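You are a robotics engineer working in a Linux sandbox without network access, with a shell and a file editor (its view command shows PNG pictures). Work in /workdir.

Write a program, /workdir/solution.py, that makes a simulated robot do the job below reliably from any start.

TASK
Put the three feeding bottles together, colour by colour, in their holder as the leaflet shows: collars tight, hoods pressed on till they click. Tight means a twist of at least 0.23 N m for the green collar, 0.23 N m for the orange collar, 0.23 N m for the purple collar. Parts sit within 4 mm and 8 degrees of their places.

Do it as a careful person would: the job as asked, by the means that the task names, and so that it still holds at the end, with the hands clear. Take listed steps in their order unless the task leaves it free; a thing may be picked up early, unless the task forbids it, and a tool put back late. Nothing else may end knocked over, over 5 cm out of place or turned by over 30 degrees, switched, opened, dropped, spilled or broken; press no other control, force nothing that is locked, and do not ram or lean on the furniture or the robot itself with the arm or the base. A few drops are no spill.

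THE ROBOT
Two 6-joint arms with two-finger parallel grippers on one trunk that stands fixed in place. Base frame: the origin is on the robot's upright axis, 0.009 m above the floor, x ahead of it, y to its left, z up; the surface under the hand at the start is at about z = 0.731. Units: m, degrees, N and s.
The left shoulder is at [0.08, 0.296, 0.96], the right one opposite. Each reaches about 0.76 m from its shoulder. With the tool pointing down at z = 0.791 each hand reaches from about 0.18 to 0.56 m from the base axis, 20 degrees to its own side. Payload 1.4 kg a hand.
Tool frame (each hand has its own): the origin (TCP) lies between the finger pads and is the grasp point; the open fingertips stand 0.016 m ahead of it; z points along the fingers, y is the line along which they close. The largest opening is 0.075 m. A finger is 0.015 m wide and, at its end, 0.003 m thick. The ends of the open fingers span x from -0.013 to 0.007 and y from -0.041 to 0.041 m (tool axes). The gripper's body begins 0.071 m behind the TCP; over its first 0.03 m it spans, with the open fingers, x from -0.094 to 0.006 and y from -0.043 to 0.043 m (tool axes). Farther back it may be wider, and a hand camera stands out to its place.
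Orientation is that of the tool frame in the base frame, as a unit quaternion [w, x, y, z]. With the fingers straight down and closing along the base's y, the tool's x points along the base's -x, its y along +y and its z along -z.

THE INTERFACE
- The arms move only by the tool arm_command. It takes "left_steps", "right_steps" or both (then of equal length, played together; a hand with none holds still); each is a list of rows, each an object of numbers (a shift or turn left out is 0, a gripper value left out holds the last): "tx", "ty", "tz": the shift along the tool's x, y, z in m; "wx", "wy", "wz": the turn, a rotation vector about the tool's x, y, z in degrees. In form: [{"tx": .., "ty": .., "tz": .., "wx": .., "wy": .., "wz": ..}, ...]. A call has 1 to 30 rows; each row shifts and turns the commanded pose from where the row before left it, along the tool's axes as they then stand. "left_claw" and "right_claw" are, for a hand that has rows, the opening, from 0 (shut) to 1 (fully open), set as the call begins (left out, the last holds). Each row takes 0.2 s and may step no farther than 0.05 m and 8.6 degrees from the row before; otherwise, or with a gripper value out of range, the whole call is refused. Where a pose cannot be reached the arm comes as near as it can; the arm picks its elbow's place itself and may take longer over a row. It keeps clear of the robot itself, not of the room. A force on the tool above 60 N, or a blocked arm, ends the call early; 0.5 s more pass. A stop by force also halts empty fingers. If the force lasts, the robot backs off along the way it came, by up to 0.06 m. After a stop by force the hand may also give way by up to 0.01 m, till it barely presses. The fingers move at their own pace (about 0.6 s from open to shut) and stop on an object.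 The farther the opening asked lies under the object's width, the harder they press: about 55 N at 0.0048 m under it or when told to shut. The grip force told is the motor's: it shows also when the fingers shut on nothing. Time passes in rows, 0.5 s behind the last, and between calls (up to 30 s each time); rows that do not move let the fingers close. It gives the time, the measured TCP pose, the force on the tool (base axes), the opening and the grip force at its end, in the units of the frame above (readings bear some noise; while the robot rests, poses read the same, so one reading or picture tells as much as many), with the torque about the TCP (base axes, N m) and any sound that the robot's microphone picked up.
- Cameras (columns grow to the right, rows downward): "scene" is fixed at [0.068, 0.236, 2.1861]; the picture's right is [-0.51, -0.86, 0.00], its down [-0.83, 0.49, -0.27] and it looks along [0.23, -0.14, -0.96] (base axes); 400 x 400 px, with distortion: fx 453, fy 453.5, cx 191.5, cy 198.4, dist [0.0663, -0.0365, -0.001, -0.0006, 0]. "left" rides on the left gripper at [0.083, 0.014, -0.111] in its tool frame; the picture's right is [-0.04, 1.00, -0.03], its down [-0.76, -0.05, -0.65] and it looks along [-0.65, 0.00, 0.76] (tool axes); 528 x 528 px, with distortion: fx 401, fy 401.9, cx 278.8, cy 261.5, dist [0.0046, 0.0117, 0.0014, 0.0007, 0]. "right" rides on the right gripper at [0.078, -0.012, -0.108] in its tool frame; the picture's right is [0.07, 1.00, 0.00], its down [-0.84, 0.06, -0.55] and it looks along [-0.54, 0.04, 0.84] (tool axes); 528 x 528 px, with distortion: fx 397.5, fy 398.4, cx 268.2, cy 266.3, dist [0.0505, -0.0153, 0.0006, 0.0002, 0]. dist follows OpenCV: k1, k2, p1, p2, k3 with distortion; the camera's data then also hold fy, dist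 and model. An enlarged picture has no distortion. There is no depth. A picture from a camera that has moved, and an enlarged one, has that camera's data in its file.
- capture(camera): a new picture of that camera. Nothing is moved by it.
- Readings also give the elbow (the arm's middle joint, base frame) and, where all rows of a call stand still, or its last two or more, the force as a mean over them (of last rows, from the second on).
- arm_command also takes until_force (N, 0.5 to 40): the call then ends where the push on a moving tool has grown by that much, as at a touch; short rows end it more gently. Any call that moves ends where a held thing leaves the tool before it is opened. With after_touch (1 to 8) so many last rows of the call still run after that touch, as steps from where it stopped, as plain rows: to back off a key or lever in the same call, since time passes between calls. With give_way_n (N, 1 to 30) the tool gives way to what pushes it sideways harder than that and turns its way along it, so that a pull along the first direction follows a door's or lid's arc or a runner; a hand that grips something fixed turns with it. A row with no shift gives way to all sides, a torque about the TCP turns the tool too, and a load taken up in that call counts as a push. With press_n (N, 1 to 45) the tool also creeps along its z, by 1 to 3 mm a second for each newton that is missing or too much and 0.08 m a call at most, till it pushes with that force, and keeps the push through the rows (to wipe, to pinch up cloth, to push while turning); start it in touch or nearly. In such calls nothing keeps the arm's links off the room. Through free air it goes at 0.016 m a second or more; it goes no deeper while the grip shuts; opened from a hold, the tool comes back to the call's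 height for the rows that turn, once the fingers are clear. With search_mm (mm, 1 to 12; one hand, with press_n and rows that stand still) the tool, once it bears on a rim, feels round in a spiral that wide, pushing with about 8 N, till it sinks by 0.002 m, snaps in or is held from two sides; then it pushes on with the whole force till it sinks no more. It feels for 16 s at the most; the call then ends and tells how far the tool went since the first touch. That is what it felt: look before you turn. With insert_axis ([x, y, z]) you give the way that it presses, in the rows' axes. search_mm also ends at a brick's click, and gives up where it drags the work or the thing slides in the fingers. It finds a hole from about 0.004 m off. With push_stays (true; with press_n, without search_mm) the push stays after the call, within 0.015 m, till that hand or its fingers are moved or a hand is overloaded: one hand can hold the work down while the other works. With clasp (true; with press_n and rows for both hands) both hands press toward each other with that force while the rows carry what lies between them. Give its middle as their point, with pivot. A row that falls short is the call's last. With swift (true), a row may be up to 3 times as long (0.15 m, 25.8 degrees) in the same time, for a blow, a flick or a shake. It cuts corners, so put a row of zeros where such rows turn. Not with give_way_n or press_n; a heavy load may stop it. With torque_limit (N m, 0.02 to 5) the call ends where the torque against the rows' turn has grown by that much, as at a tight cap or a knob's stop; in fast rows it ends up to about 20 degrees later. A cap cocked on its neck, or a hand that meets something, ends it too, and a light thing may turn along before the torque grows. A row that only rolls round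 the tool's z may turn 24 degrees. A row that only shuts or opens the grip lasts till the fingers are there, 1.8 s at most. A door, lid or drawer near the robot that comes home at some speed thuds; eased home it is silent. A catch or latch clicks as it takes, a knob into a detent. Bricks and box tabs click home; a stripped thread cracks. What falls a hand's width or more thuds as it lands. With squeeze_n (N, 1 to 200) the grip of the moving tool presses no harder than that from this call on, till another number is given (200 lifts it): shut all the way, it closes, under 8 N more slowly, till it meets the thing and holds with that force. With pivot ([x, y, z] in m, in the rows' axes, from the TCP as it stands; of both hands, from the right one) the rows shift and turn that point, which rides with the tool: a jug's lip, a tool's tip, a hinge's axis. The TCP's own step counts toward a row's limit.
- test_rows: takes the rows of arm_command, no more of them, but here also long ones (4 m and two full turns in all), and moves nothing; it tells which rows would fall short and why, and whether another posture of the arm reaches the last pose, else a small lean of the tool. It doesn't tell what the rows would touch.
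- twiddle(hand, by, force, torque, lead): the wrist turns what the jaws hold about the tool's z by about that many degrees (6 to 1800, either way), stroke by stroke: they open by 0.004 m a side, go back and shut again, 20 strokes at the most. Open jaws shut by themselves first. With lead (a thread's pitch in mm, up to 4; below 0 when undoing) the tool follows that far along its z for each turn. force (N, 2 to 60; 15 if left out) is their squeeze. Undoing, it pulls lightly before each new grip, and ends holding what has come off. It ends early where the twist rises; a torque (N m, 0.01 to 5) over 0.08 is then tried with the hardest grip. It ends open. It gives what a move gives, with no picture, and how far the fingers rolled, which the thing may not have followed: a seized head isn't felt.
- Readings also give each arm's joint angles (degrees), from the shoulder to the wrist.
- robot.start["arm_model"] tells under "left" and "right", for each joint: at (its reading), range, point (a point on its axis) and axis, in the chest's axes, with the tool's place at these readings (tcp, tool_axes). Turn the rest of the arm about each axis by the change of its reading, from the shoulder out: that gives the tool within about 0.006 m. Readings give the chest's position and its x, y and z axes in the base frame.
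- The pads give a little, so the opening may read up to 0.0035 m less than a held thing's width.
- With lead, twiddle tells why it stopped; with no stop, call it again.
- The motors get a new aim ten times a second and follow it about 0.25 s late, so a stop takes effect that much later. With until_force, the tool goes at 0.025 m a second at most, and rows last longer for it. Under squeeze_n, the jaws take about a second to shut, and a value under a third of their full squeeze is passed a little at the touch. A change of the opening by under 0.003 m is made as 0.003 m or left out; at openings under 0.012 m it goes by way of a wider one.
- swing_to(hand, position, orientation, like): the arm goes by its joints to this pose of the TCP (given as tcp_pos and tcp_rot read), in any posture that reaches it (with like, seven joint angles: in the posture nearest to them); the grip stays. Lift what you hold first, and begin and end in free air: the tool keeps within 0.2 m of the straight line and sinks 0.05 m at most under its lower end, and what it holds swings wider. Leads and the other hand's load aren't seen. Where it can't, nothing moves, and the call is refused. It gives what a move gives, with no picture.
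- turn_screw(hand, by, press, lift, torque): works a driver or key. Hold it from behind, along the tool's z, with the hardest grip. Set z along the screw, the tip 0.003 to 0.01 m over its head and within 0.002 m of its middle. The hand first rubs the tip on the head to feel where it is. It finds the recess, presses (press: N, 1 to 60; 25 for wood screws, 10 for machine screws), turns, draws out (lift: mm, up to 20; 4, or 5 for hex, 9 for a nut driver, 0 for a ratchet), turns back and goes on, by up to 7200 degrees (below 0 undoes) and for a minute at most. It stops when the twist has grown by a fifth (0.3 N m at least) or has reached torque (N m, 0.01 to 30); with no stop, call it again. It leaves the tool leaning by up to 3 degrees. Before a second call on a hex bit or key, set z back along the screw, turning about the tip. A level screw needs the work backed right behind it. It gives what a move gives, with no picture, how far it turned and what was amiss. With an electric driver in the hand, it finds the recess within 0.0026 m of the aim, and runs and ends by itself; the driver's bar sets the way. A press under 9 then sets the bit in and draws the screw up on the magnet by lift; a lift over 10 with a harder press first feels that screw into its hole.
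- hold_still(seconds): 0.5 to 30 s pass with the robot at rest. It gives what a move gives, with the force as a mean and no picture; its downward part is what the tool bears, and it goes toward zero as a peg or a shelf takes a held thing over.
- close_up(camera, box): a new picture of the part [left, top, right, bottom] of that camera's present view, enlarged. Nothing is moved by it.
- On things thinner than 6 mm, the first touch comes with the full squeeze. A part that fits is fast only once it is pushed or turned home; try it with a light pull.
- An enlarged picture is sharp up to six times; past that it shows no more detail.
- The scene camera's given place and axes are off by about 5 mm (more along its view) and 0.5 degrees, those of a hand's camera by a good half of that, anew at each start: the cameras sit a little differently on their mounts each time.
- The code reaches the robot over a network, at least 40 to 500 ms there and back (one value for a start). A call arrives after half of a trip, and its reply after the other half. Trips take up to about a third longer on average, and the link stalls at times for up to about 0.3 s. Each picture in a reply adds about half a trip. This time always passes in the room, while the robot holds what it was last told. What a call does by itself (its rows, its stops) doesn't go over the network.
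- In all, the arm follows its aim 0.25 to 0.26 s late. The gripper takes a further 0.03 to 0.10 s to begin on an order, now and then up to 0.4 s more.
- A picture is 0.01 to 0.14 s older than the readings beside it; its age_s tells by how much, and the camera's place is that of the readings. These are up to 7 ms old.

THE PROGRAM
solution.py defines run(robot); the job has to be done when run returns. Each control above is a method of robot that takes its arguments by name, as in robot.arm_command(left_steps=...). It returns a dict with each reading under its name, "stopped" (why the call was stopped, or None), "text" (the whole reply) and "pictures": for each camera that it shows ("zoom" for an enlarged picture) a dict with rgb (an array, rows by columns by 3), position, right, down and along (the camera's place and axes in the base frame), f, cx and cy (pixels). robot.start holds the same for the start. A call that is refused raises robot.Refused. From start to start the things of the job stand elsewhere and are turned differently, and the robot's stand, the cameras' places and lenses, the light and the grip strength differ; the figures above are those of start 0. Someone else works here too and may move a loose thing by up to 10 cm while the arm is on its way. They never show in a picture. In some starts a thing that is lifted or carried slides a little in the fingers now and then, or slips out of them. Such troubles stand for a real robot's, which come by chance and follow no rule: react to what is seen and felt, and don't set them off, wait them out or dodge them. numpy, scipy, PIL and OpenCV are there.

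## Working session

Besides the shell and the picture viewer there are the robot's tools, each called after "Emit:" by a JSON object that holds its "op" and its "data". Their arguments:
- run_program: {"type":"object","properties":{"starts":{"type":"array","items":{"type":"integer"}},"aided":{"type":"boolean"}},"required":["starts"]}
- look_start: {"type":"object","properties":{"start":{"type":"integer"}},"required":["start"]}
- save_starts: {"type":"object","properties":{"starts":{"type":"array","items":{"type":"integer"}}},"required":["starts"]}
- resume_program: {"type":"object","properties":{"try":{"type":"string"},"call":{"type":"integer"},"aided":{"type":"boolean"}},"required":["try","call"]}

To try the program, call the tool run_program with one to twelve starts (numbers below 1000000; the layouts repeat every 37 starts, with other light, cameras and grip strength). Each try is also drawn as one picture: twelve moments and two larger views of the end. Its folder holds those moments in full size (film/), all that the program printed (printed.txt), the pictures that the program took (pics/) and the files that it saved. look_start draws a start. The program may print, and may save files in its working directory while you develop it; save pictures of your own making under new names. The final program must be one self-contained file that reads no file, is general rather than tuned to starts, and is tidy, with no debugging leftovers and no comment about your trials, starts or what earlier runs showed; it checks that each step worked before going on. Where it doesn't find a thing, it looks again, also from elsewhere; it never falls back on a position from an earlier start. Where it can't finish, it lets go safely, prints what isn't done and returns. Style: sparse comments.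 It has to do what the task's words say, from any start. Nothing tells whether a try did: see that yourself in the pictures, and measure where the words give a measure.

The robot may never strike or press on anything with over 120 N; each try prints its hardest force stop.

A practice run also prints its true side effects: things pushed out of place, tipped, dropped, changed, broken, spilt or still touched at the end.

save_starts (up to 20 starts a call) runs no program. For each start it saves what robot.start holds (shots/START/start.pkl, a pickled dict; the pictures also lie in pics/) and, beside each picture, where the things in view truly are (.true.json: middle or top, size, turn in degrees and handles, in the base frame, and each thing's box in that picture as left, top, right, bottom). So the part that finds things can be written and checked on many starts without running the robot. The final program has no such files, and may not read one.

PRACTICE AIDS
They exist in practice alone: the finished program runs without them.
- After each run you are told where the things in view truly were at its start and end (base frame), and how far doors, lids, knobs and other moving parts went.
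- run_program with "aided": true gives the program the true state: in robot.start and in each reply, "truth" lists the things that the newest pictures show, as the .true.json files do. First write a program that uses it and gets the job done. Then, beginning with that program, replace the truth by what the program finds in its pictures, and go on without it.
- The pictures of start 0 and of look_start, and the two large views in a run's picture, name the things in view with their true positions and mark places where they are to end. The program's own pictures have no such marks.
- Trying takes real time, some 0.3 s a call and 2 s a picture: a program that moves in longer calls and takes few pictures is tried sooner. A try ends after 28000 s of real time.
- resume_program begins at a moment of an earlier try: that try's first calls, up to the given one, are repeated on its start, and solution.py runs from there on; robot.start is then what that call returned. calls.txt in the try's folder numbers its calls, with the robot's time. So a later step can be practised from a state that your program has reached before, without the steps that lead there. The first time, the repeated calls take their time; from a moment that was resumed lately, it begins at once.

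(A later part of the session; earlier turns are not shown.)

```bash
cd /workdir; for r in $(ls runs | grep -E "^02[3-9]|^030"); do n=$(grep -c "heard: snap" runs/$r/log.txt); [ "$n" -gt 0 ] && { echo == $r; ./L $r | grep -B4 -A1 "heard: snap" | grep -E "press|push|heard" | cut -c1-150; }; done | head -70; grep -n "def press_home" -A22 tmp/src_v3/f_job.py; grep -n "hood" tmp/src_v3/f_job.py | head -20
```

```text
== 026_start12
[552 1398.7] push 0 err [-0.96 -0.16 -1.38] [-0.4 -0.1 0.1] gap 0.022 F [0.5 0.1 3.8] M [-0.07 0.03 0.01] open 51.9 31.3
[554 1401.6] press 10 err [-1.26 -1.2 -3.01] [-0.5 -0. 0.] gap 0.051 F [0.6 -0.7 5.6] M [-0.05 0.08 0.03] open 51.9 54.8
[555 1403.2] press 16 err [-1.4 -1.6 -5.8] [-0.8 0.2 0.1] gap 0.083 F [-1.4 -1.3 12.2] M [-0.06 0.01 -0.03] open 51.9 54.9
[556 1405.0] >> arm_command None [heard: snap]
[556 1405.0] press 24 err [-4. -3.3 -9.1] [-1.4 1. 0.2] gap 0.122 F [-0.7 0. 22.4] M [-0.37 0.38 0.02] open 51.9 54.9
[596 1520.3] push 0 err [-0.78 -2.3 0.22] [-0.2 0.2 -0.] gap 0.016 F [-0.2 0. 5.] M [-0.08 0.05 0.02] open 51.9 32.0
[598 1523.2] press 10 err [-2.03 -2.03 -1.54] [-0.4 0.3 0.1] gap 0.041 F [-1.8 -1.1 7.3] M [-0.08 0.04 -0.03] open 51.9 54.8
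[599 1524.9] press 16 err [-2.8 -1.97 -3.6] [-0.6 0.5 0.2] gap 0.065 F [-2.7 -1.1 12.7] M [-0.09 0.1 0.04] open 51.9 55.5
[600 1526.5] >> arm_command None [heard: snap]
[600 1526.5] press 24 err [-4.1 -3.2 -5.8] [-1.1 1.2 0.1] gap 0.097 F [-2.5 -0.6 22.3] M [-0.3 0.28 -0.03] open 51.9 54.3
[627 1603.0] push 0 err [-1.08 0.19 -0.17] [0. 0.2 -0.1] gap 0.011 F [-0.6 0.3 4.2] M [-0.04 0.02 0.02] open 52.1 30.9
[629 1605.8] press 10 err [-1.55 0.57 -1.16] [-0. 0.3 0.] gap 0.032 F [-0.2 -0.3 5.1] M [0. 0.02 0.01] open 51.9 54.8
[630 1607.5] press 16 err [-1.75 -0.03 -2.61] [-0.2 0.5 0.] gap 0.052 F [0.3 -0.6 11.] M [0.01 -0.01 0.01] open 51.9 54.5
[631 1609.1] >> arm_command None [heard: snap]
[631 1609.1] press 24 err [-1.8 -0.1 -5.4] [-0.4 0.7 0.] gap 0.078 F [-0.4 -0.9 20.9] M [0.02 0.07 0.01] open 51.9 55.1
== 026_start20
[819 1879.1] press 10 err [-1.31 -0.37 -1.95] [0.1 0.2 -0.1] gap 0.029 F [-1.5 0.1 6.6] M [-0.05 0.04 -0.01] open 47.8 52.2
[820 1880.8] press 16 err [-1.89 0.04 -3.16] [0.1 0.4 -0.] gap 0.048 F [-1.5 0.5 12.7] M [0.02 0.09 0.01] open 47.8 51.8
[821 1882.4] press 24 err [-2.55 -0.27 -4.49] [0.1 0.8 -0.1] gap 0.074 F [0.4 0.9 20.1] M [-0.06 0.12 -0.03] open 47.8 52.7
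[822 1884.0] press 32 err [-4.9 0. -11.6] [0.1 1.6 -0.] gap 0.093 F [0.7 0.1 27.3] M [-0.03 0.08 0.03] open 47.8 51.9
[823 1885.6] >> arm_command None [heard: snap]
[823 1885.6] press 40 err [-4.7 0. -13.5] [0.1 1.9 -0.] gap 0.118 F [0.4 1.3 33.1] M [-0.13 -0.01 -0.02] open 47.8 51.7
[846 1948.9] push 0 err [-0.658 -0.659 -0.018] [-0.1 0.3 -0.3] gap 0.024 F [-1.2 0.2 4.1] M [-0.01 0.06 -0.02] open 48.1 32.0
[848 1951.7] press 10 err [-1.33 -0.26 -1.22] [0. 0.6 -0.4] gap 0.055 F [-1.3 -0.5 7.2] M [0.04 0.01 -0.04] open 48.1 52.9
[849 1953.3] press 16 err [-2.29 -0.16 -2.73] [-0. 1. -0.3] gap 0.088 F [-0.9 1.5 13.2] M [0.04 0.06 0.] open 48.1 53.2
[850 1955.0] press 24 err [-5.1 0.7 -7.4] [0.2 1.8 -0.4] gap 0.127 F [-2.4 0.6 21.6] M [-0.01 0.02 0.01] open 48.1 52.9
[851 1956.7] >> arm_command None [heard: snap]
[851 1956.7] press 32 err [-7.9 1.8 -13.1] [0.5 2.7 -0.3] gap 0.164 F [-2.5 0.8 26.2] M [0.07 0.08 0.01] open 48.1 53.3
[893 2070.4] press 10 err [0.96 -0.97 -1.07] [-0.1 -0.3 -0.] gap 0.050 F [-0.4 0.5 5.] M [-0.05 -0.1 0.] open 47.6 52.5
[894 2072.0] press 16 err [0.69 -0.17 -2.68] [0.1 0. 0.] gap 0.078 F [-2.8 0.6 12.3] M [-0.08 -0.14 -0.02] open 47.6 52.3
[895 2073.6] press 24 err [-0.88 -0.37 -4.8] [0.2 0.4 -0.1] gap 0.115 F [-3.1 1.1 21.7] M [-0.05 -0.15 -0.01] open 47.6 52.3
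[896 2075.2] press 32 err [-3.6 0.7 -12.7] [0.7 1.4 -0.] gap 0.145 F [-4.9 1.5 28.2] M [-0.06 -0.11 -0.02] open 47.6 52.2
[897 2076.8] >> arm_command None [heard: snap]
[897 2076.8] press 40 err [-4.4 0.7 -14.6] [0.8 1.6 -0.2] gap 0.180 F [-3.5 2. 33.1] M [-0.12 -0.36 0.] open 47.6 51.8
== 026_start36
[583 1420.5] push 0 err [-0.19 0.89 -1.57] [-0.4 0.3 -0.] gap 0.024 F [1.5 1.2 5.1] M [-0.08 0.07 0.03] open 51.7 33.1
[585 1423.3] >> arm_command None [heard: snap]
[585 1423.3] press 10 err [-1.48 -0.73 -3.91] [-0.7 0.5 0.] gap 0.051 F [0.9 1. 11.4] M [-0.24 0.22 0.01] open 51.5 58.6
[645 1593.5] push 0 err [-0.87 -2.12 -0.04] [-0.2 0.3 0.1] gap 0.015 F [-0.1 -0.5 2.7] M [-0.02 0.02 -0.03] open 51.7 34.0
[647 1596.3] press 10 err [-1.75 -2.24 -1.52] [-0.5 0.4 0.2] gap 0.039 F [0.9 0.9 6.8] M [-0.02 0.07 0.] open 51.7 58.6
[648 1597.9] press 16 err [-2.24 -2.45 -3.2] [-0.6 0.5 0.1] gap 0.064 F [-0.5 -0.3 12.5] M [-0.1 0.09 0.01] open 51.7 59.1
[649 1599.5] >> arm_command None [heard: snap]
[649 1599.5] press 24 err [-4.5 -4.3 -5.7] [-1.1 1.1 0.2] gap 0.095 F [1. 0.1 21.6] M [-0.26 0.25 0.01] open 51.7 58.7
[671 1657.2] push 0 err [-0.3 -1.36 -0.13] [0.1 -0.1 -0.] gap 0.009 F [-1.7 -1.2 3.5] M [0.02 0.02 0.02] open 51.2 34.5
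[673 1660.0] press 10 err [-0.58 -1.06 -1.01] [0. 0.1 -0.1] gap 0.026 F [-1.2 -0.5 6.1] M [-0.01 0.04 0.] open 51.0 57.6
[674 1661.6] >> arm_command None [heard: snap]
[674 1661.6] press 16 err [-1.36 -1.16 -2.78] [-0. 0.4 -0.1] gap 0.042 F [-0.6 0. 14.6] M [-0.04 0.11 -0.01] open 51.0 57.5
3:KINDS = ("bottle", "nipple", "collar", "hood")
4:GRIP_HEIGHT = {"bottle": 0.092, "nipple": 0.018, "collar": 0.0105, "hood": 0.025}
5:GRIP_WIDTH = {"bottle": 0.0382, "nipple": 0.0256, "collar": 0.0484, "hood": 0.0481}
6:SQUEEZE = {"bottle": 35, "nipple": 12, "collar": 200, "hood": 35}
7:SEAT = {"bottle": 0.0, "nipple": 0.096, "collar": 0.0935, "hood": 0.1024}
8:HOVER = {"bottle": 0.032, "nipple": 0.016, "collar": 0.054, "hood": 0.045}
131:            if (arm.tool @ arm.load.T)[2, 3] < p[2] + (0.003 if thing.kind == "hood" else 0.0018):
198:        if kind == "hood":
```

```bash
cd /workdir; grep -l -i "blocked" runs/*/log.txt runs/*/printed.txt runs/*/calls.txt 2>/dev/null | head -20; grep -h -i -B3 "blocked" runs/0[01]*/log.txt runs/02*/log.txt runs/*/printed.txt 2>/dev/null | cut -c1-260 | head -50; sed -n 118,136p tmp/src_v3/f_job.py
```

```text
runs/018_start12/log.txt
runs/020_start12/log.txt
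runs/021_start12/log.txt
[378 836.4] CHECKPOINT gcol
[379 839.3] f15 tool [407.3 112.5 864.9] err [-2.97 -2.33 -3.38] [-0.377  0.476  0.301] aim-read [ 0.   5.4  2.9  8.5 -0.6 -0.2] F [-0.7 -0.1 12.1] M [-0.04 -0.03  0.02] open 51.0 54.9
[380 841.3] f30 tool [403.1 110.4 853.6] err [ -7.1  -4.4 -14.7] [-1.74  1.63  0.68] aim-read [-0.2  9.8  6.7 16.3 -1.  -0.3] F [ 0.   0.4 25.7] M [ 0.03 -0.12  0.01] open 51.0 55.1
[381 843.9] >> arm_command stopped in row 6 (right hand): the arm was blocked; the commanded pose is now the measured one ['stops so far: 1', 'stopped in row 6 (right hand): the arm was blocked; the commanded pose is now the measured one']
--
    ~~~~~~~~~~^^^^^^^^^^^^^^^^^^^^^^^^^^^^^^^^^^^^^^^^^^
  File "solution.py", line 706, in follow
    raise Trouble(f"the {self.name} arm was stopped ({reply['stopped'] or 'out of reach'})")
<run_path>.Trouble: the right arm was stopped (stopped in row 6 (right hand): the arm was blocked; the commanded pose is now the measured one)
--
[381 840.6]    T holder [0.424, 0.045] z0.742 yaw-79.0 tilt0  bottle [0.407, 0.127] z0.75 yaw-56.0 tilt0  collar [0.408, 0.127] z0.85 yaw77.0 tilt0 
[382 843.0] s0.18 f38 tool [403.7 111.5 852.3] err [ -5.9  -2.4 -16.8] [-1.58  1.36  0.5 ] aim-read [-0.3 11.8  7.3 12.6 -1.  -0. ] F [-2.7 -2.9 31.2] M [-0.05 -0.07 -0.01] open 51.0 55.2
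[382 843.0]    gap 0.1908 31.6857
[383 845.3] >> arm_command stopped in row 5 (right hand): the arm was blocked; the commanded pose is now the measured one ['stops so far: 1', 'stopped in row 5 (right hand): the arm was blocked; the commanded pose is now the measured one']
--
[390 856.1] >> arm_command None ['stops so far: 1']
[390 856.1] s0.1 f38 tool [402.8 111.4 851.6] err [ -6.8  -2.5 -17.5] [-1.5   1.36  0.68] aim-read [-0.4 12.1  7.5 17.  -1.1 -0.1] F [-1.4 -0.5 30.1] M [ 0.11 -0.18  0.01] open 51.0 54.6
[390 856.1]    gap 0.2068 36.682
[391 858.4] >> arm_command stopped in row 5 (right hand): the arm was blocked; the commanded pose is now the measured one ['stops so far: 2', 'stopped in row 5 (right hand): the arm was blocked; the commanded pose is now the measured one']
--
[387 863.2]    gap 0.2263 39.182
[389 873.3] f36 tool [402.3 111.1 852.5] err [ -7.3  -2.8 -16.6] [-1.35  1.46  0.46] aim-read [-0.4 11.5  6.5 13.8 -1.1  0.2] F [-2.5 -1.6 28.4] M [ 0.06 -0.26  0.01] open 51.0 55.4
[389 873.3]    gap 0.1861 31.7472
[390 877.6] >> arm_command stopped in row 15 (right hand): the arm was blocked; the commanded pose is now the measured one ['stopped in row 15 (right hand): the arm was blocked; the commanded pose is now the measured one']
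            self.holder_lost = True
            raise Trouble(f"the place for the {thing} isn't where it was")
        p = where()
        T = pose(p, R) @ inv(arm.load.T)
        arm.glide(pose(UP * height) @ T)
        arm.settle(pose(UP * height) @ T, 0.002, 2)
        arm.settle(pose(UP * min(0.022, height / 2)) @ T, tries=2 if thing.kind == "nipple" else 1)
        arm.glide(T, 0.002)
        for size in (0, 0.002, 0.004):
            ring = [size * np.array([np.cos(a), np.sin(a), 0]) for a in np.arange(12 if size else 0) * 0.9]
            path = [arm.aim_for(pose(d) @ T, -4 * UP, p) for d in ring + [np.zeros(3)]]
            arm.follow(arm.shaken(arm.ramp(path[0], 3) + path[1:]))
            st(arm, f'push {size}', T)  #DEV
            if (arm.tool @ arm.load.T)[2, 3] < p[2] + (0.003 if thing.kind == "hood" else 0.0018):
                return T
        self.snap(arm)  #DEV
        arm.glide(T)
        self.rise(arm, height)
        raise Trouble(f"the {thing} doesn't go down into its place")
```

```bash
cd /workdir; for r in 018_start12 019_start12 020_start12 021_start12 022_start12; do echo == $r; ./L $r 2>/dev/null | grep -vE "settle|view|misfit|\] T |^ |Trace" | cut -c1-200 | tail -22; done; ls tmp/*.py | tr '\n' ' '
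```

```text
== 018_start12
[363 790.3] down tool [365.2 -285.6 764.4] err [-0.869 -0.218 0.043] [-0.087 -0.08 -0.084] aim-read [-0.02 0.09 -0.68 0.46 0.11 0.] F [0.3 0. -0.2] M [-0.01 -0.01 -0.02] open 74.8 0.2
[364 792.3] shut tool [365.2 -285.5 764.3] err [-0.871 -0.118 -0.043] [-0.063 0.026 -0.092] aim-read [-0.02 0.05 -0.58 0.29 0.07 0.03] F [-1.9 0.3 -0.4] M [-0.03 0.01 0.] open 51.0 55.3
[365 796.7] up tool [365.9 -284.9 823.9] err [-0.134 0.475 -0.443] [-0.072 0.216 0.029] aim-read [-0.09 -0.25 -0.26 0.08 0.02 -0.01] F [0.2 -0.1 -0.6] M [0.02 -0.02 -0.02] open 51.0 55.2
[366 796.7] held green collar 0.7311 0.75 shift [-0.016 -0.45 0.129] turn [0.06 0.018 -0.042]
[366 796.7] truth {green collar, [0.372, -0.282, 0.816], yaw: 0.0, tilt: 0, foot_top_z: [0.805, 0.827]}
[366 796.7] cost 0.0 [51. 40.7 77.9 23.2 2.4 1.]
[372 814.2] held green collar 0.571 0.75 shift [0.09 -0.011 -0.098] turn [0.071 0.055 -0.05]
[372 814.2] truth {green collar, [0.407, 0.127, 0.925], yaw: 78.0, tilt: 0, foot_top_z: [0.914, 0.936]}
[375 827.1] down 0.0275 tool [409.1 113.4 893.6] err [-1.1 -1.4 25.3] [-0.091 -0.033 -0.084] aim-read [-0. -0.04 -0.89 0.44 0.11 -0.06] F [0.2 -0.3 -0.7] M [-0.03 0. -0.03] open 51.0 55.2
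[376 832.8] down 0 tool [410.2 115.2 873.3] err [-0.1 0.4 5.] [0.226 -0.295 -0.242] aim-read [-0.04 0.21 0.2 -0.48 0.23 0.11] F [-1.3 -1.7 0.1] M [0.01 0. -0.01] open 51.0 54.8
[377 836.4] push tool [408.1 113.8 866.9] err [-2.09 -0.96 -1.35] [-0.087 0.199 -0.029] aim-read [-0.05 1.77 0.67 2.92 -0.13 0.07] F [-1. -0.3 4.3] M [-0.02 0.03 0.] open 51.0 55.1
[378 836.4] held green collar 0.4897 0.75 shift [-0.073 -0.048 0.238] turn [-0.043 0.036 0.03]
[378 836.4] truth {green collar, [0.407, 0.126, 0.861], yaw: 77.0, tilt: 0, foot_top_z: [0.85, 0.872]}
[378 836.4] truth {purple collar, [0.44, -0.036, 0.855], yaw: 152.0, tilt: 0, foot_top_z: [0.844, 0.866]}
[378 836.4] CHECKPOINT gcol
[379 839.3] f15 tool [407.3 112.5 864.9] err [-2.97 -2.33 -3.38] [-0.377 0.476 0.301] aim-read [0. 5.4 2.9 8.5 -0.6 -0.2] F [-0.7 -0.1 12.1] M [-0.04 -0.03 0.02] open 51.0 54.9
[380 841.3] f30 tool [403.1 110.4 853.6] err [-7.1 -4.4 -14.7] [-1.74 1.63 0.68] aim-read [-0.2 9.8 6.7 16.3 -1. -0.3] F [0. 0.4 25.7] M [0.03 -0.12 0.01] open 51.0 55.1
[381 843.9] >> arm_command stopped in row 6 (right hand): the arm was blocked; the commanded pose is now the measured one [stops so far: 1, stopped in row 6 (right hand): the arm was blocked; the comm
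[382 844.9] >> swing_to None [stops so far: 1]
<run_path>.Trouble: the right arm was stopped (stopped in row 6 (right hand): the arm was blocked; the commanded pose is now the measured one)

[382 844.9] cpu 4.5402
== 019_start12
[325 689.3] f10 s3 l3 tool [437.8 -37.7 858.8] err [-4.8 8.2 -5.3] [-2.65 0.12 2.34] aim-read [0.47 2.68 0.49 -2.1 2.33 -2.59] F [-1.4 -5. 5.8] M [-0.11 0. 0.09] open 51.0 54.7
[328 693.4] f10 s5 l4 tool [437.5 -34.4 859.] err [-5. 11.2 -5.1] [-2.81 -0.09 2.03] aim-read [1.2 2.97 -0.25 -2.75 3.62 -2.95] F [-1.9 -6.6 6.] M [-0.24 -0.05 0.12] open 51.0 55.5
[329 695.0] f10 s5 l4 tool [437.9 -33.6 859.1] err [-4.5 11.7 -5.1] [-3.35 -0.52 2.62] aim-read [0.92 2.85 -0.03 -2.68 4.15 -3.43] F [-2.1 -6.5 6.] M [-0.23 -0.09 0.09] open 51.0 55.0
[332 699.3] f10 s7 l4 tool [437. -27.8 859.1] err [-5.4 17.2 -5.1] [-2.51 -0.51 2.24] aim-read [1.2 2.6 0.1 -3.6 5.3 -3.1] F [-0.1 -6. 7.7] M [-0.32 -0.04 0.1] open 51.0 55.3
[333 700.9] f10 s7 l4 tool [436.9 -26.4 859.] err [-5.5 18.3 -5.2] [-2.2 -0.45 3.13] aim-read [1.15 2.61 0.12 -3.22 4.9 -3.91] F [-0.5 -6.4 8.] M [-0.3 -0.08 0.18] open 51.0 55.1
[342 720.6] f22 s6 l4 tool [438.4 -35.7 859.1] err [-4.9 10.6 -5.] [-2.37 0.61 2.64] aim-read [1.8 6.4 2.1 -5.6 5.7 -3.2] F [-0.7 -7.1 18.9] M [-0.07 -0.03 0.18] open 51.3 54.8
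[343 722.3] f22 s6 l4 tool [437.3 -34.5 859.1] err [-5.8 11.7 -5.] [-2.63 0.6 2.5] aim-read [1.6 6.2 2.4 -5.8 5.6 -3.2] F [0.1 -6. 18.8] M [-0.13 -0.06 0.15] open 51.3 55.0
[346 726.6] f22 s8 l4 tool [436.7 -31.6 859.4] err [-6.2 14.4 -4.7] [-2.48 0.32 3.49] aim-read [1.8 6.2 2.2 -6.7 7. -4.5] F [1.3 -9. 21.2] M [-0.22 -0.12 0.26] open 51.3 55.3
[347 728.2] f22 s8 l4 tool [435.8 -30.5 859.4] err [-6.8 15.3 -4.8] [-2.9 0.11 3.2] aim-read [1.5 6.1 2.4 -6.6 7.3 -4.3] F [1.2 -7. 18.2] M [-0.31 -0.16 0.18] open 51.3 54.7
[350 732.3] f22 s10 l4 tool [435.4 -28.1 859.3] err [-7.1 17.5 -4.8] [-2.78 -0.1 4.18] aim-read [1.8 6. 2.3 -7.4 8.7 -5.7] F [-2.2 -9.6 19.1] M [-0.42 -0.27 0.28] open 51.3 54.9
[351 734.0] f22 s10 l4 tool [435.5 -28.1 859.2] err [-6.9 17.2 -4.9] [-2.85 -0.12 4.06] aim-read [1.9 6. 2.3 -7.3 8.5 -5.8] F [-0.8 -10.1 19.4] M [-0.42 -0.23 0.27] open 51.3 55.0
[354 738.2] f22 s12 l4 tool [433.6 -10.6 857.7] err [-8.8 34.4 -6.5] [0.77 -0.14 3.49] aim-read [1.8 5.8 1.9 -6.1 7.4 -4.6] F [-1.7 -7.3 16.9] M [-0.72 -0.39 0.12] open 51.3 55.5
[355 739.9] f22 s12 l4 tool [432.9 -9. 857.6] err [-9.5 35.8 -6.5] [0.67 -0.18 4.23] aim-read [1.5 5.7 2.1 -6. 7.3 -5.] F [-0.1 -7.9 19.6] M [-0.7 -0.22 0.21] open 51.3 54.4
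[363 758.1] drag 0.01 tool [437.4 -30.6 862.3] err [-5.2 15.2 -1.8] [1.06 0.52 0.25] aim-read [0.24 -0.18 -0.82 -1.05 1.65 -0.29] F [-1.3 -3. -2.] M [-0.11 -0.02 -0.06] open 50.8 55.3
[365 762.3] drag 0.02 tool [438.4 -22.2 864.] err [-4.2 23.6 -0.1] [0.475 0.293 0.069] aim-read [0.38 -0.72 0.52 -2.08 2.23 -0.35] F [1.5 -0.7 -1.3] M [-0.2 -0.02 0.02] open 50.6 54.3
[367 766.4] drag 0.03 tool [438.5 -18.8 864.] err [-4.1 27. -0.1] [-0.748 -0.13 -0.15] aim-read [0.7 -0.57 0.24 -2.44 3.41 -0.68] F [1.6 -1.1 -0.8] M [-0.24 -0.02 -0.02] open 50.6 54.6
[369 770.9] drag 0.02 tool [439.4 -31.8 860.3] err [-3.2 14. -3.8] [-1.39 -0.16 -0.08] aim-read [-0.45 -0.1 -0.52 1.77 -1.58 0.32] F [-1.3 0.6 -1.] M [0.15 0. 0.03] open 50.6 54.5
[371 775.5] drag 0.0 tool [442.5 -50.8 860.5] err [-0.1 -5. -3.6] [-1.18 0.01 0.04] aim-read [-0.45 -0.12 -0.47 1.6 -1.89 0.25] F [0. 0.2 -0.7] M [0.1 0.01 0.01] open 50.6 54.1
[373 780.0] drag -0.02 tool [446.2 -72.3 862.1] err [3.5 -26.5 -2.] [-1.63 0.09 -0.1] aim-read [-0.37 -0.15 -0.12 0.83 -1.56 0.25] F [-1.2 0.1 -0.9] M [0.1 0.02 0.01] open 50.6 54.3
[375 784.5] drag -0.04 tool [449.7 -90.2 862.9] err [7.1 -44.4 -1.3] [-1.4 0.25 -0.1] aim-read [-0.47 -0.35 0.36 0.4 -1.83 0.37] F [-0.6 1.1 0.] M [0.11 0.03 0.01] open 50.6 54.0
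[377 789.0] drag -0.06 tool [454.1 -110.7 862.1] err [11.5 -64.9 -2.1] [-1.42 0.12 -0.12] aim-read [-0.36 -0.34 0.09 0.62 -1.77 0.27] F [-0.2 2.3 -0.6] M [0.13 -0.01 0.01] open 50.6 54.4
[378 789.0] cpu 0.7711
== 020_start12
[405 891.9] fix tool [410.7 113.4 901.6] err [-0.86 -1.57 -2.5] [-0.29 0.231 -0.063] aim-read [-0.02 -0.65 -0.17 -0.39 0.18 -0.02] F [-0.3 0.7 -0.5] M [-0.02 -0.01 -0.03] open 75.0 0.2
[406 893.9] >> arm_command None [stops so far: 2]
[406 893.9] fix tool [411.2 114.7 903.5] err [-0.352 -0.209 -0.627] [0.223 -0.075 0.069] aim-read [-0. -0.38 -0.84 0.27 0.07 -0.04] F [-0.2 0.3 0.3] M [0.04 0.01 0.01] open 75.0 0.0
[407 895.9] >> arm_command None [stops so far: 2]
[407 895.9] fix tool [413.8 117.9 911.4] err [2.2 2.9 7.3] [0.677 -0.623 -0.129] aim-read [-0.04 -0.22 0.19 0.04 0.21 0.09] F [0.6 -1.2 -0.5] M [0.02 0.02 -0.01] open 75.0 0.1
[408 899.4] >> arm_command None [stops so far: 2]
[408 899.4] glide tool [408.7 113. 913.] err [-0.9 -0.9 -6.1] [-0.372 0.309 0.048] aim-read [0.02 -0.61 -0.64 0.33 -0.05 -0.14] F [1.4 -0.5 -0.6] M [0. -0.03 0.01] open 75.0 0.1
[409 901.4] >> arm_command None [stops so far: 2]
[409 901.4] fix tool [409.8 114.3 919.4] err [0.216 0.395 0.293] [0.074 -0.131 -0.235] aim-read [-0.04 -0.59 -0.66 0.5 0.16 0.07] F [-0.1 -1.2 -0.1] M [-0.02 0. -0.02] open 75.0 0.1
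[410 903.4] >> arm_command None [stops so far: 2]
[410 903.4] fix tool [409.9 115.3 924.3] err [0.4 1.4 5.2] [0.12 -0.133 0.04] aim-read [-0.1 -0.64 0.52 -0.43 0.2 0.08] F [0.1 -0.8 0.3] M [-0.03 -0.01 0.] open 75.0 0.1
[411 905.5] >> arm_command None [stops so far: 2]
[411 905.5] fix tool [408.6 113.4 918.4] err [-0.995 -0.532 -0.72] [-0.294 0.219 -0.063] aim-read [-0.17 -0.74 0.68 -0.82 0.28 0.17] F [0.8 0.1 -0.3] M [-0.03 -0.02 0.01] open 75.0 0.2
[412 909.5] >> arm_command None [stops so far: 2]
[412 909.5] glide tool [404.8 114.9 898.5] err [-1.75 -1.01 -0.62] [-0.064 0.012 -0.109] aim-read [-0.07 0.05 -0.66 0.11 0.12 0.05] F [-0.4 -0.1 0.2] M [0. 0. -0.02] open 75.0 0.1
[413 911.5] >> arm_command None [stops so far: 2]
[413 911.5] fix tool [408. 118.4 903.1] err [1.43 2.48 4.02] [0.364 -0.294 -0.153] aim-read [-0.14 -0.07 0.28 -0.21 0.25 0.24] F [-0.3 -0.9 -0.2] M [-0.02 0. 0.] open 75.0 0.1
[414 913.6] >> arm_command None [stops so far: 2]
[414 913.6] fix tool [405.4 115.6 895.7] err [-1.21 -0.37 -3.39] [-0.305 0.279 0.226] aim-read [-0.19 -0.32 0.09 -0.15 0.12 0.11] F [1.4 1.5 -0.3] M [0.03 0.01 -0.03] open 75.0 0.1
[415 915.6] >> arm_command None [stops so far: 2]
[415 915.6] fix tool [406.4 113.3 895.3] err [-0.19 -2.68 -3.79] [-0.39 0.397 -0.036] aim-read [-0. -0.44 -0.37 -0.1 -0.02 0.] F [-0.3 -0.2 -0.7] M [0.01 -0.03 -0.02] open 75.0 0.1
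[415 915.6] cpu 0.3533
== 021_start12
[380 843.8] f30 tool [404.9 111.2 855.1] err [-4.7 -2.8 -14.] [-1.29 1.1 0.44] aim-read [-0.2 9.4 5.7 11.3 -0.9 -0.1] F [-1.1 -0.3 23.9] M [-0.11 -0.04 -0.05] open 51.0 54.7
[380 843.8] gap 0.1571 26.335
[381 847.3] f38 tool [403.6 111.7 852.1] err [-6. -2.2 -17.] [-1.5 1.37 0.68] aim-read [-0.3 11.9 7.4 14.3 -1.2 -0.1] F [-1. -1.5 30.2] M [-0.07 -0.05 0.] open 51.0 54.9
[381 847.3] gap 0.1971 33.6035
[382 849.9] f39 tool [403.5 111.9 851.7] err [-6.1 -2. -17.4] [-1.48 1.41 0.53] aim-read [-0.3 12.2 7.7 14.7 -1.1 0.] F [-3.3 -1.1 31.1] M [-0.02 -0.06 0.02] open 51.0 55.2
[382 849.9] gap 0.2021 34.5298
[383 852.6] f40 tool [403.3 111.6 851.2] err [-6.3 -2.3 -17.9] [-1.5 1.37 0.68] aim-read [-0.3 12.6 7.6 15.2 -1.2 -0.1] F [-2.8 -2.2 31.3] M [-0.01 -0.12 -0.04] open 51.0 55.0
[383 852.6] gap 0.2067 35.4994
[384 855.2] f41 tool [403.1 111.8 851.1] err [-6.5 -2.1 -18.] [-1.5 1.36 0.68] aim-read [-0.4 12.9 7.9 15.6 -1.2 -0.1] F [-2.7 -0.9 31.8] M [0.05 -0.08 0.01] open 51.0 54.6
[384 855.2] gap 0.2117 36.4474
[385 857.9] f42 tool [403. 111.8 850.7] err [-6.6 -2.2 -18.4] [-1.56 1.49 0.64] aim-read [-0.4 13.2 8.2 15.8 -1.3 -0.] F [-2.4 -2.2 33.8] M [0.02 -0.09 0.04] open 51.0 54.8
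[385 857.9] gap 0.2165 37.2645
[386 860.6] f43 tool [402.9 111.9 850.5] err [-6.7 -2.1 -18.6] [-1.56 1.49 0.64] aim-read [-0.4 13.5 8.4 16.3 -1.3 0.] F [-2.1 -1.8 34.5] M [0.05 -0.09 0.] open 51.0 55.0
[386 860.6] gap 0.2214 38.2125
[387 863.2] f44 tool [402.8 112.1 850.2] err [-6.8 -1.9 -18.9] [-1.58 1.45 0.79] aim-read [-0.4 13.8 8.6 16.7 -1.3 -0.1] F [-2.5 -1.2 35.] M [0.04 -0.06 0.02] open 51.0 54.6
[387 863.2] gap 0.2263 39.182
[389 873.3] f36 tool [402.3 111.1 852.5] err [-7.3 -2.8 -16.6] [-1.35 1.46 0.46] aim-read [-0.4 11.5 6.5 13.8 -1.1 0.2] F [-2.5 -1.6 28.4] M [0.06 -0.26 0.01] open 51.0 55.4
[389 873.3] gap 0.1861 31.7472
[390 877.6] >> arm_command stopped in row 15 (right hand): the arm was blocked; the commanded pose is now the measured one [stopped in row 15 (right hand): the arm was blocked; the commanded pose is n
[390 877.6] press 40 tool [405.1 112.3 861.5] err [-4.5 -1.6 -7.6] [11. -8.9 0.6] aim-read [-0.2 20.4 -15.2 42.7 -1. 0.2] F [-1.1 0.2 2.9] M [-0.03 -0.05 -0.06] open 51.3 54.9
[392 880.0] after tool [406.4 114.5 864.1] err [-3.19 0.58 -4.97] [11.5 -9.3 0.6] aim-read [-0.3 20.4 -15.1 43.2 -0.9 0.2] F [-2.4 -2.9 2.1] M [-0.02 -0.05 -0.07] open 51.3 54.9
[392 880.0] cpu 0.1919
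== 022_start12
[320 682.0] f20 l0 tool [441.1 -47.4 856.2] err [-2.3 -1. -8.] [-0.3 0.67 2.74] aim-read [-0.1 5.6 2.4 -0.5 0.1 -2.5] F [0.3 -1.8 15.6] M [0.01 0.26 0.18] open 51.0 54.8
[321 683.6] f20 l0 tool [441.2 -47.1 856.2] err [-2. -0.8 -7.9] [-0.27 0.73 2.39] aim-read [-0.1 5.4 2.6 -0.5 -0.1 -2.1] F [0.4 -0.3 14.9] M [0.02 0.21 0.14] open 51.0 54.6
[324 687.6] f20 l5 tool [438.6 -39. 857.1] err [-2.8 -1.5 -8.7] [-0.04 1.51 2.15] aim-read [0.1 5.5 2.6 -1. -0.9 -2.2] F [-0.8 -1.8 16.] M [0.24 0.14 0.2] open 50.8 54.8
[325 689.0] f20 l5 tool [438.5 -39. 857.4] err [-2.7 -1.7 -8.4] [-0.31 1.38 2.57] aim-read [0. 5.5 2.7 -1.1 -0.9 -2.6] F [0.4 -0.7 18.3] M [0.28 0.19 0.23] open 50.8 54.7
[328 693.0] f20 l8 tool [437.4 -33.1 858.] err [-2.7 -1.1 -8.4] [0.08 1.75 3.5] aim-read [0.1 5.7 2.3 -1.7 -0.4 -3.9] F [0. -1.8 16.7] M [0.3 0.15 0.46] open 50.8 55.2
[329 694.5] f20 l8 tool [437.2 -32.5 858.2] err [-2.8 -0.6 -8.2] [-0.12 1.47 2.58] aim-read [-0. 5.6 2.5 -1.7 -0.2 -2.9] F [-1. -1.3 18.1] M [0.2 0.12 0.2] open 50.8 54.4
[332 698.4] f20 l10 tool [436.6 -28.5 858.] err [-2.6 -0.2 -8.3] [0.31 1.88 1.99] aim-read [0.2 5.4 2.8 -2.5 0. -2.8] F [-3. -2.3 15.8] M [0.17 0.04 0.23] open 50.8 54.7
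[333 699.9] f20 l10 tool [436.9 -28.3 858.1] err [-2.3 -0.2 -8.1] [0.13 2.18 4.97] aim-read [0.1 5.4 2.7 -2.1 -0.4 -5.8] F [-1.2 -1.7 18.2] M [0.32 0.16 0.77] open 50.8 54.4
[336 703.8] f20 l12 tool [437.3 -26. 857.6] err [-1.2 -1.6 -7.9] [0.22 2.32 4.77] aim-read [0.3 5.6 2.4 -2.5 0.3 -6.2] F [-2.1 -3.6 15.] M [0.45 0.18 0.79] open 50.2 50.5
[337 705.2] f20 l12 tool [433.8 -25.3 857.3] err [-4.7 -1.1 -8.1] [0.2 3.4 6.4] aim-read [0.1 5.6 2.3 -2.7 -0.5 -7.7] F [-0.9 -4.1 15.2] M [0.56 0.27 0.95] open 50.2 50.0
[340 709.2] f20 l14 tool [428.4 -20.9 857.7] err [-9.5 -0.3 -6.9] [1.7 5.5 6.5] aim-read [0.5 5.9 1.8 -3.7 -1.9 -8.6] F [-0.7 -3.4 17.3] M [0.85 0.27 1.09] open 50.2 50.0
[341 710.8] f20 l14 tool [425.4 -19.4 857.5] err [-12.6 1. -7.1] [1.8 5.9 5.5] aim-read [0.4 5.9 1.9 -4.2 -2.2 -7.5] F [-1.8 -4.8 15.6] M [0.75 0.24 0.96] open 50.2 49.6
[350 731.3] f20 l12 tool [435.6 -26.2 858.3] err [-3.9 -0.5 -7.5] [0.81 2.47 2.45] aim-read [0.3 5.9 2. -3.5 1.4 -3.] F [-3.1 -3.8 16.8] M [0.17 0.09 0.33] open 51.3 54.7
[351 732.8] f20 l12 tool [434.4 -27.6 858.3] err [-4.9 -2. -7.4] [-0.36 2.96 4.42] aim-read [0. 5.4 2.8 -4.7 1.7 -4.9] F [-3.3 -2.8 16.] M [0.14 0.1 0.59] open 51.3 55.1
[354 736.8] f20 l15 tool [429.8 -28.5 858.4] err [-8.3 -8. -6.2] [-1.13 4.36 4.8] aim-read [0.3 6. 1.5 -6.4 2.5 -6.] F [-0.9 -2.7 15.8] M [0.18 0.25 0.66] open 51.3 55.4
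[355 738.2] f20 l15 tool [426.7 -28.1 857.9] err [-11.3 -7.8 -6.6] [-1.36 4.25 2.79] aim-read [0.1 5.9 1.5 -6.6 2.5 -4.] F [-2.8 -4. 17.2] M [0.02 0.23 0.18] open 51.3 54.9
[358 742.3] f20 l18 tool [425.1 -22. 858.3] err [-11.8 -6.8 -4.7] [-0.8 5.2 3.8] aim-read [0.2 6.1 1.4 -7.9 2.5 -5.7] F [0.1 -1.4 20.3] M [0.09 0.26 0.66] open 51.3 55.1
[359 743.9] f20 l18 tool [424.3 -22.6 858.4] err [-12.5 -7.6 -4.5] [-1.4 5.5 5.1] aim-read [0. 6. 1.5 -8. 2.6 -7.] F [-1.2 -3.2 15.4] M [0.14 0.36 0.77] open 51.3 55.0
[362 748.0] f20 l21 tool [441.7 -0.4 859.3] err [6. 9.5 -1.8] [3.11 1.2 4.66] aim-read [0.3 6.1 3.1 -4.5 3.1 -7.1] F [-2.7 -3.9 17.4] M [0.14 0.26 0.61] open 51.7 54.9
[363 749.5] f20 l21 tool [444.6 0.1 858.5] err [8.9 9.8 -2.5] [2.78 0.18 4.28] aim-read [0.2 5.5 4. -4.3 3.9 -6.7] F [0.9 -2. 20.] M [0.27 0.26 0.62] open 50.6 50.4
[371 764.0] cpu 0.6679
tmp/e1.py tmp/e2.py tmp/e3.py tmp/e4.py tmp/e5.py tmp/e6.py tmp/ed.py tmp/x.py 
```

```bash
cd /workdir; W=330 ./T 031_start28 151 192 | grep -v view | head -30; grep -n "out of reach" runs/031_start28/log.txt | head -2 | cut -c1-700;  grep -n "fall short" runs/031_start28/log.txt | tail -3 | cut -c1-700; grep -h "out of reach" runs/031_start19/log.txt | grep arm_command | head -2 | cut -c1-700; ./L 031_start19 | tail -22 | cut -c1-200
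```

```text
[151 302.5] misfit purple bottle 0.8516 0.8778 [0.001 0.262 -0.167] [-0.133 -0.203 0.]
[151 302.5] T holder [0.392, 0.164] z0.738 yaw-71.0 tilt0 bottle [0.417, 0.091] z0.746 yaw-33.0 tilt0 
[151 302.5] CHECKPOINT s1
[151 302.5] plan nipple 8.9124
[151 302.5] hover left nipple [0.202 0.415 0.743] 8.8499 [48.5 16.4 142.9 23. -1.1 32.1]
[154 311.5] >> arm_command None ["left hand out of reach, approached as far as the arm can: row 4 (row 4: the arm would meet the robots body; short by 0.003 m and 4.0 degrees)"]
[155 312.4] TROUBLE the left arm was stopped (out of reach)
[155 312.4] CHECKPOINT trouble
[162 324.7] misfit green bottle 0.8162 0.8536 [0.069 0.468 -0.067] [-0.071 -0.676 0.]
[165 327.3] misfit orange bottle 0.8323 0.8571 [-0.16 0.688 0.435] [-0.621 -0.715 0.]
[168 330.0] misfit purple bottle 0.9031 0.8571 [-0.022 0.504 0.317] [-0.49 -0.487 0.]
[168 330.0] plan nipple 9.6132
[168 330.0] relay 9.6132 0.0 [0.262 0.129 0.739]
[168 330.0] hover left nipple [0.202 0.414 0.743] 9.5507 [48.5 16.4 142.9 23. -1.1 32.]
[169 330.0] >> test_rows None ["left hand would fall short: row 21 (row 21: the arm would meet the robots body; short by 0.003 m and 1.0 degrees; no clear posture reaches the last pose from here; it does with the tool turned by [-9.0, 12.0, 0.0] degrees about
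[170 330.0] >> test_rows None ["left hand would fall short: row 28 (row 28: the arm would meet the robots body; short by 0.01 m and 0.0 degrees; no clear posture reaches the last pose from here; it does with the tool turned by [-9.0, 12.0, 0.0] degrees about 
[171 330.0] >> test_rows None ["left hand would fall short: row 30 (row 30: the arm would meet the robots body; short by 0.011 m and 0.0 degrees; no clear posture reaches the last pose from here; it does with the tool turned by [-9.0, 12.0, 0.0] degrees about
[172 330.0] >> test_rows None ["left hand would fall short: row 29, 30 (row 29: the arm would meet the robots body; short by 0.009 m and 0.0 degrees; no clear posture reaches the last pose from here; it does with the tool turned by [-9.0, 12.0, 0.0] degrees a
[173 330.0] >> test_rows None ["left hand would fall short: row 29, 30 (row 29: the arm would meet the robots body; short by 0.009 m and 0.0 degrees; no clear posture reaches the last pose from here; it does with the tool turned by [-9.0, 12.0, 0.0] degrees a
[174 330.0] >> test_rows None ["left hand would fall short: row 29, 30 (row 29: the arm would meet the robots body; short by 0.032 m and 1.0 degrees; no clear posture reaches the last pose from here; it does with the tool turned by [-9.0, 12.0, 0.0] degrees a
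[174 330.0] TROUBLE no free way for the left arm
[174 330.0] CHECKPOINT trouble
[179 340.9] misfit green bottle 0.8332 0.8536 [0.025 0.261 -0.255] [-0.103 -0.345 0.]
[182 343.5] misfit orange bottle 0.822 0.8643 [-0.112 0.638 0.527] [-0.567 -0.656 0.]
[185 346.1] misfit purple bottle 0.8569 0.8607 [-0.017 0.791 0.441] [-0.681 -0.891 0.]
[185 346.1] plan nipple 9.71
[185 346.1] relay 9.71 0.0 [0.262 0.129 0.739]
[185 346.1] hover left nipple [0.202 0.414 0.743] 9.6475 [48.5 16.4 142.9 23. -1.1 32.]
[186 346.1] >> test_rows None ["left hand would fall short: row 21 (row 21: the arm would meet the robots body; short by 0.003 m and 1.0 degrees; no clear posture reaches the last pose from here; it does with the tool turned by [-9.0, 12.0, 0.0] degrees about
[187 346.1] >> test_rows None ["left hand would fall short: row 27, 28 (row 27: the arm would meet the robots body; short by 0.004 m and 0.0 degrees; no clear posture reaches the last pose from here; it does with the tool turned by [-9.0, 12.0, 0.0] degrees a
110:[154 311.5] >> arm_command None ["left hand out of reach, approached as far as the arm can: row 4 (row 4: the arm would meet the robot's body; short by 0.003 m and 4.0 degrees)"]
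111:[155 312.4] TROUBLE the left arm was stopped (out of reach)
294:[341 491.2] >> test_rows None ["left hand would fall short: row 29, 30 (row 29: the arm would meet the robot's body; short by 0.012 m and 0.0 degrees; no clear posture reaches the last pose from here; it does with the tool turned by [-9.0, 12.0, 0.0] degrees about the base axes)"]
295:[342 491.2] >> test_rows None ["left hand would fall short: row 29, 30 (row 29: the arm would meet the robot's body; short by 0.009 m and 0.0 degrees; no clear posture reaches the last pose from here; it does with the tool turned by [-9.0, 12.0, 0.0] degrees about the base axes)"]
296:[343 491.2] >> test_rows None ["left hand would fall short: row 29, 30 (row 29: the arm would meet the robot's body; short by 0.033 m and 1.0 degrees; no clear posture reaches the last pose from here; it does with the tool turned by [-9.0, 12.0, 0.0] degrees about the base axes)"]
[1354 3164.1] >> arm_command None ["right hand out of reach, approached as far as the arm can: row 9 (row 9: the arm can't take that pose from this posture; short by 0.011 m and 1.0 degrees)"]
[1337 3122.8] misfit green collar 0.3352 0.7805 [1.12 -3.72 2.27] [0.97 4.93 -0.]
[1337 3122.8] misfit nipple 0.201 0.29 [0.95 0.64 1.62] [0.754 -0.23 0.]
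[1337 3122.8] total 105 collar at 88.9749
[1337 3122.8] T holder [0.592, -0.109] z0.73 yaw-91.0 tilt0 bottle [0.593, -0.026] z0.739 yaw-158.0 tilt0 collar [0.593, -0.026] z0.838 yaw-79.0 tilt0 
[1339 3130.3] settle [-0.591 -0.228 -0.713] [0.06 0.6 0.3 -0.17 0.1 0.01]
[1340 3132.2] shut 0.0522 gap 0.008 F [-0.1 -0.2 -0.6] M [-0.07 0.01 -0.01] open 51.2 53.8
[1341 3134.8] stroke err [1.8 -0.9 -9.2] [1.2 1.1 1.6] gap 0.105 F [-2. -0.6 11.9] M [-0.25 0.02 0.03] open 51.2 54.5
[1345 3141.5] misfit green collar 0.4364 0.7674 [1.76 2.05 -2.34] [-1.01 0.23 0.]
[1345 3141.5] misfit nipple 0.1592 0.52 [-1.43 3.31 -1.89] [-1.5 0.76 0.]
[1345 3141.5] total 140 collar at 87.8053
[1345 3141.5] T holder [0.591, -0.109] z0.73 yaw-91.0 tilt0 bottle [0.593, -0.025] z0.739 yaw-159.0 tilt0 collar [0.593, -0.025] z0.838 yaw-114.0 tilt0 
[1347 3149.0] settle [-0.066 -0.399 -0.332] [0.02 0.53 0.34 -0.28 0.13 0.06]
[1348 3150.9] shut 0.0522 gap 0.007 F [0.4 -0.1 0.1] M [-0.02 -0.02 0.02] open 50.5 53.7
[1349 3153.6] stroke err [2. -0.4 -8.7] [0.7 0.9 1.6] gap 0.105 F [-2.5 -0.5 12.6] M [-0.28 0.08 0.07] open 50.5 53.7
[1353 3160.4] misfit green collar 0.4847 0.8072 [2.77 2.7 -3.56] [-0.446 -0.258 0.]
[1353 3160.4] misfit nipple 0.1952 0.48 [-0.57 2.63 -1.05] [-1.26 0.44 0.]
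[1353 3160.4] total 175 collar at 87.8676
[1353 3160.4] T holder [0.591, -0.109] z0.73 yaw-91.0 tilt0 bottle [0.593, -0.025] z0.739 yaw-158.0 tilt0 collar [0.593, -0.025] z0.837 yaw-148.0 tilt0 
[1354 3164.1] >> arm_command None ["right hand out of reach, approached as far as the arm can: row 9 (row 9: the arm cant take that pose from this posture; short by 0.011 m and 1.0 degrees)"]
[1355 3165.2] TROUBLE the right arm was stopped (out of reach)
[1355 3165.2] CHECKPOINT trouble
[1359 3173.8] cpu 112.6999
```

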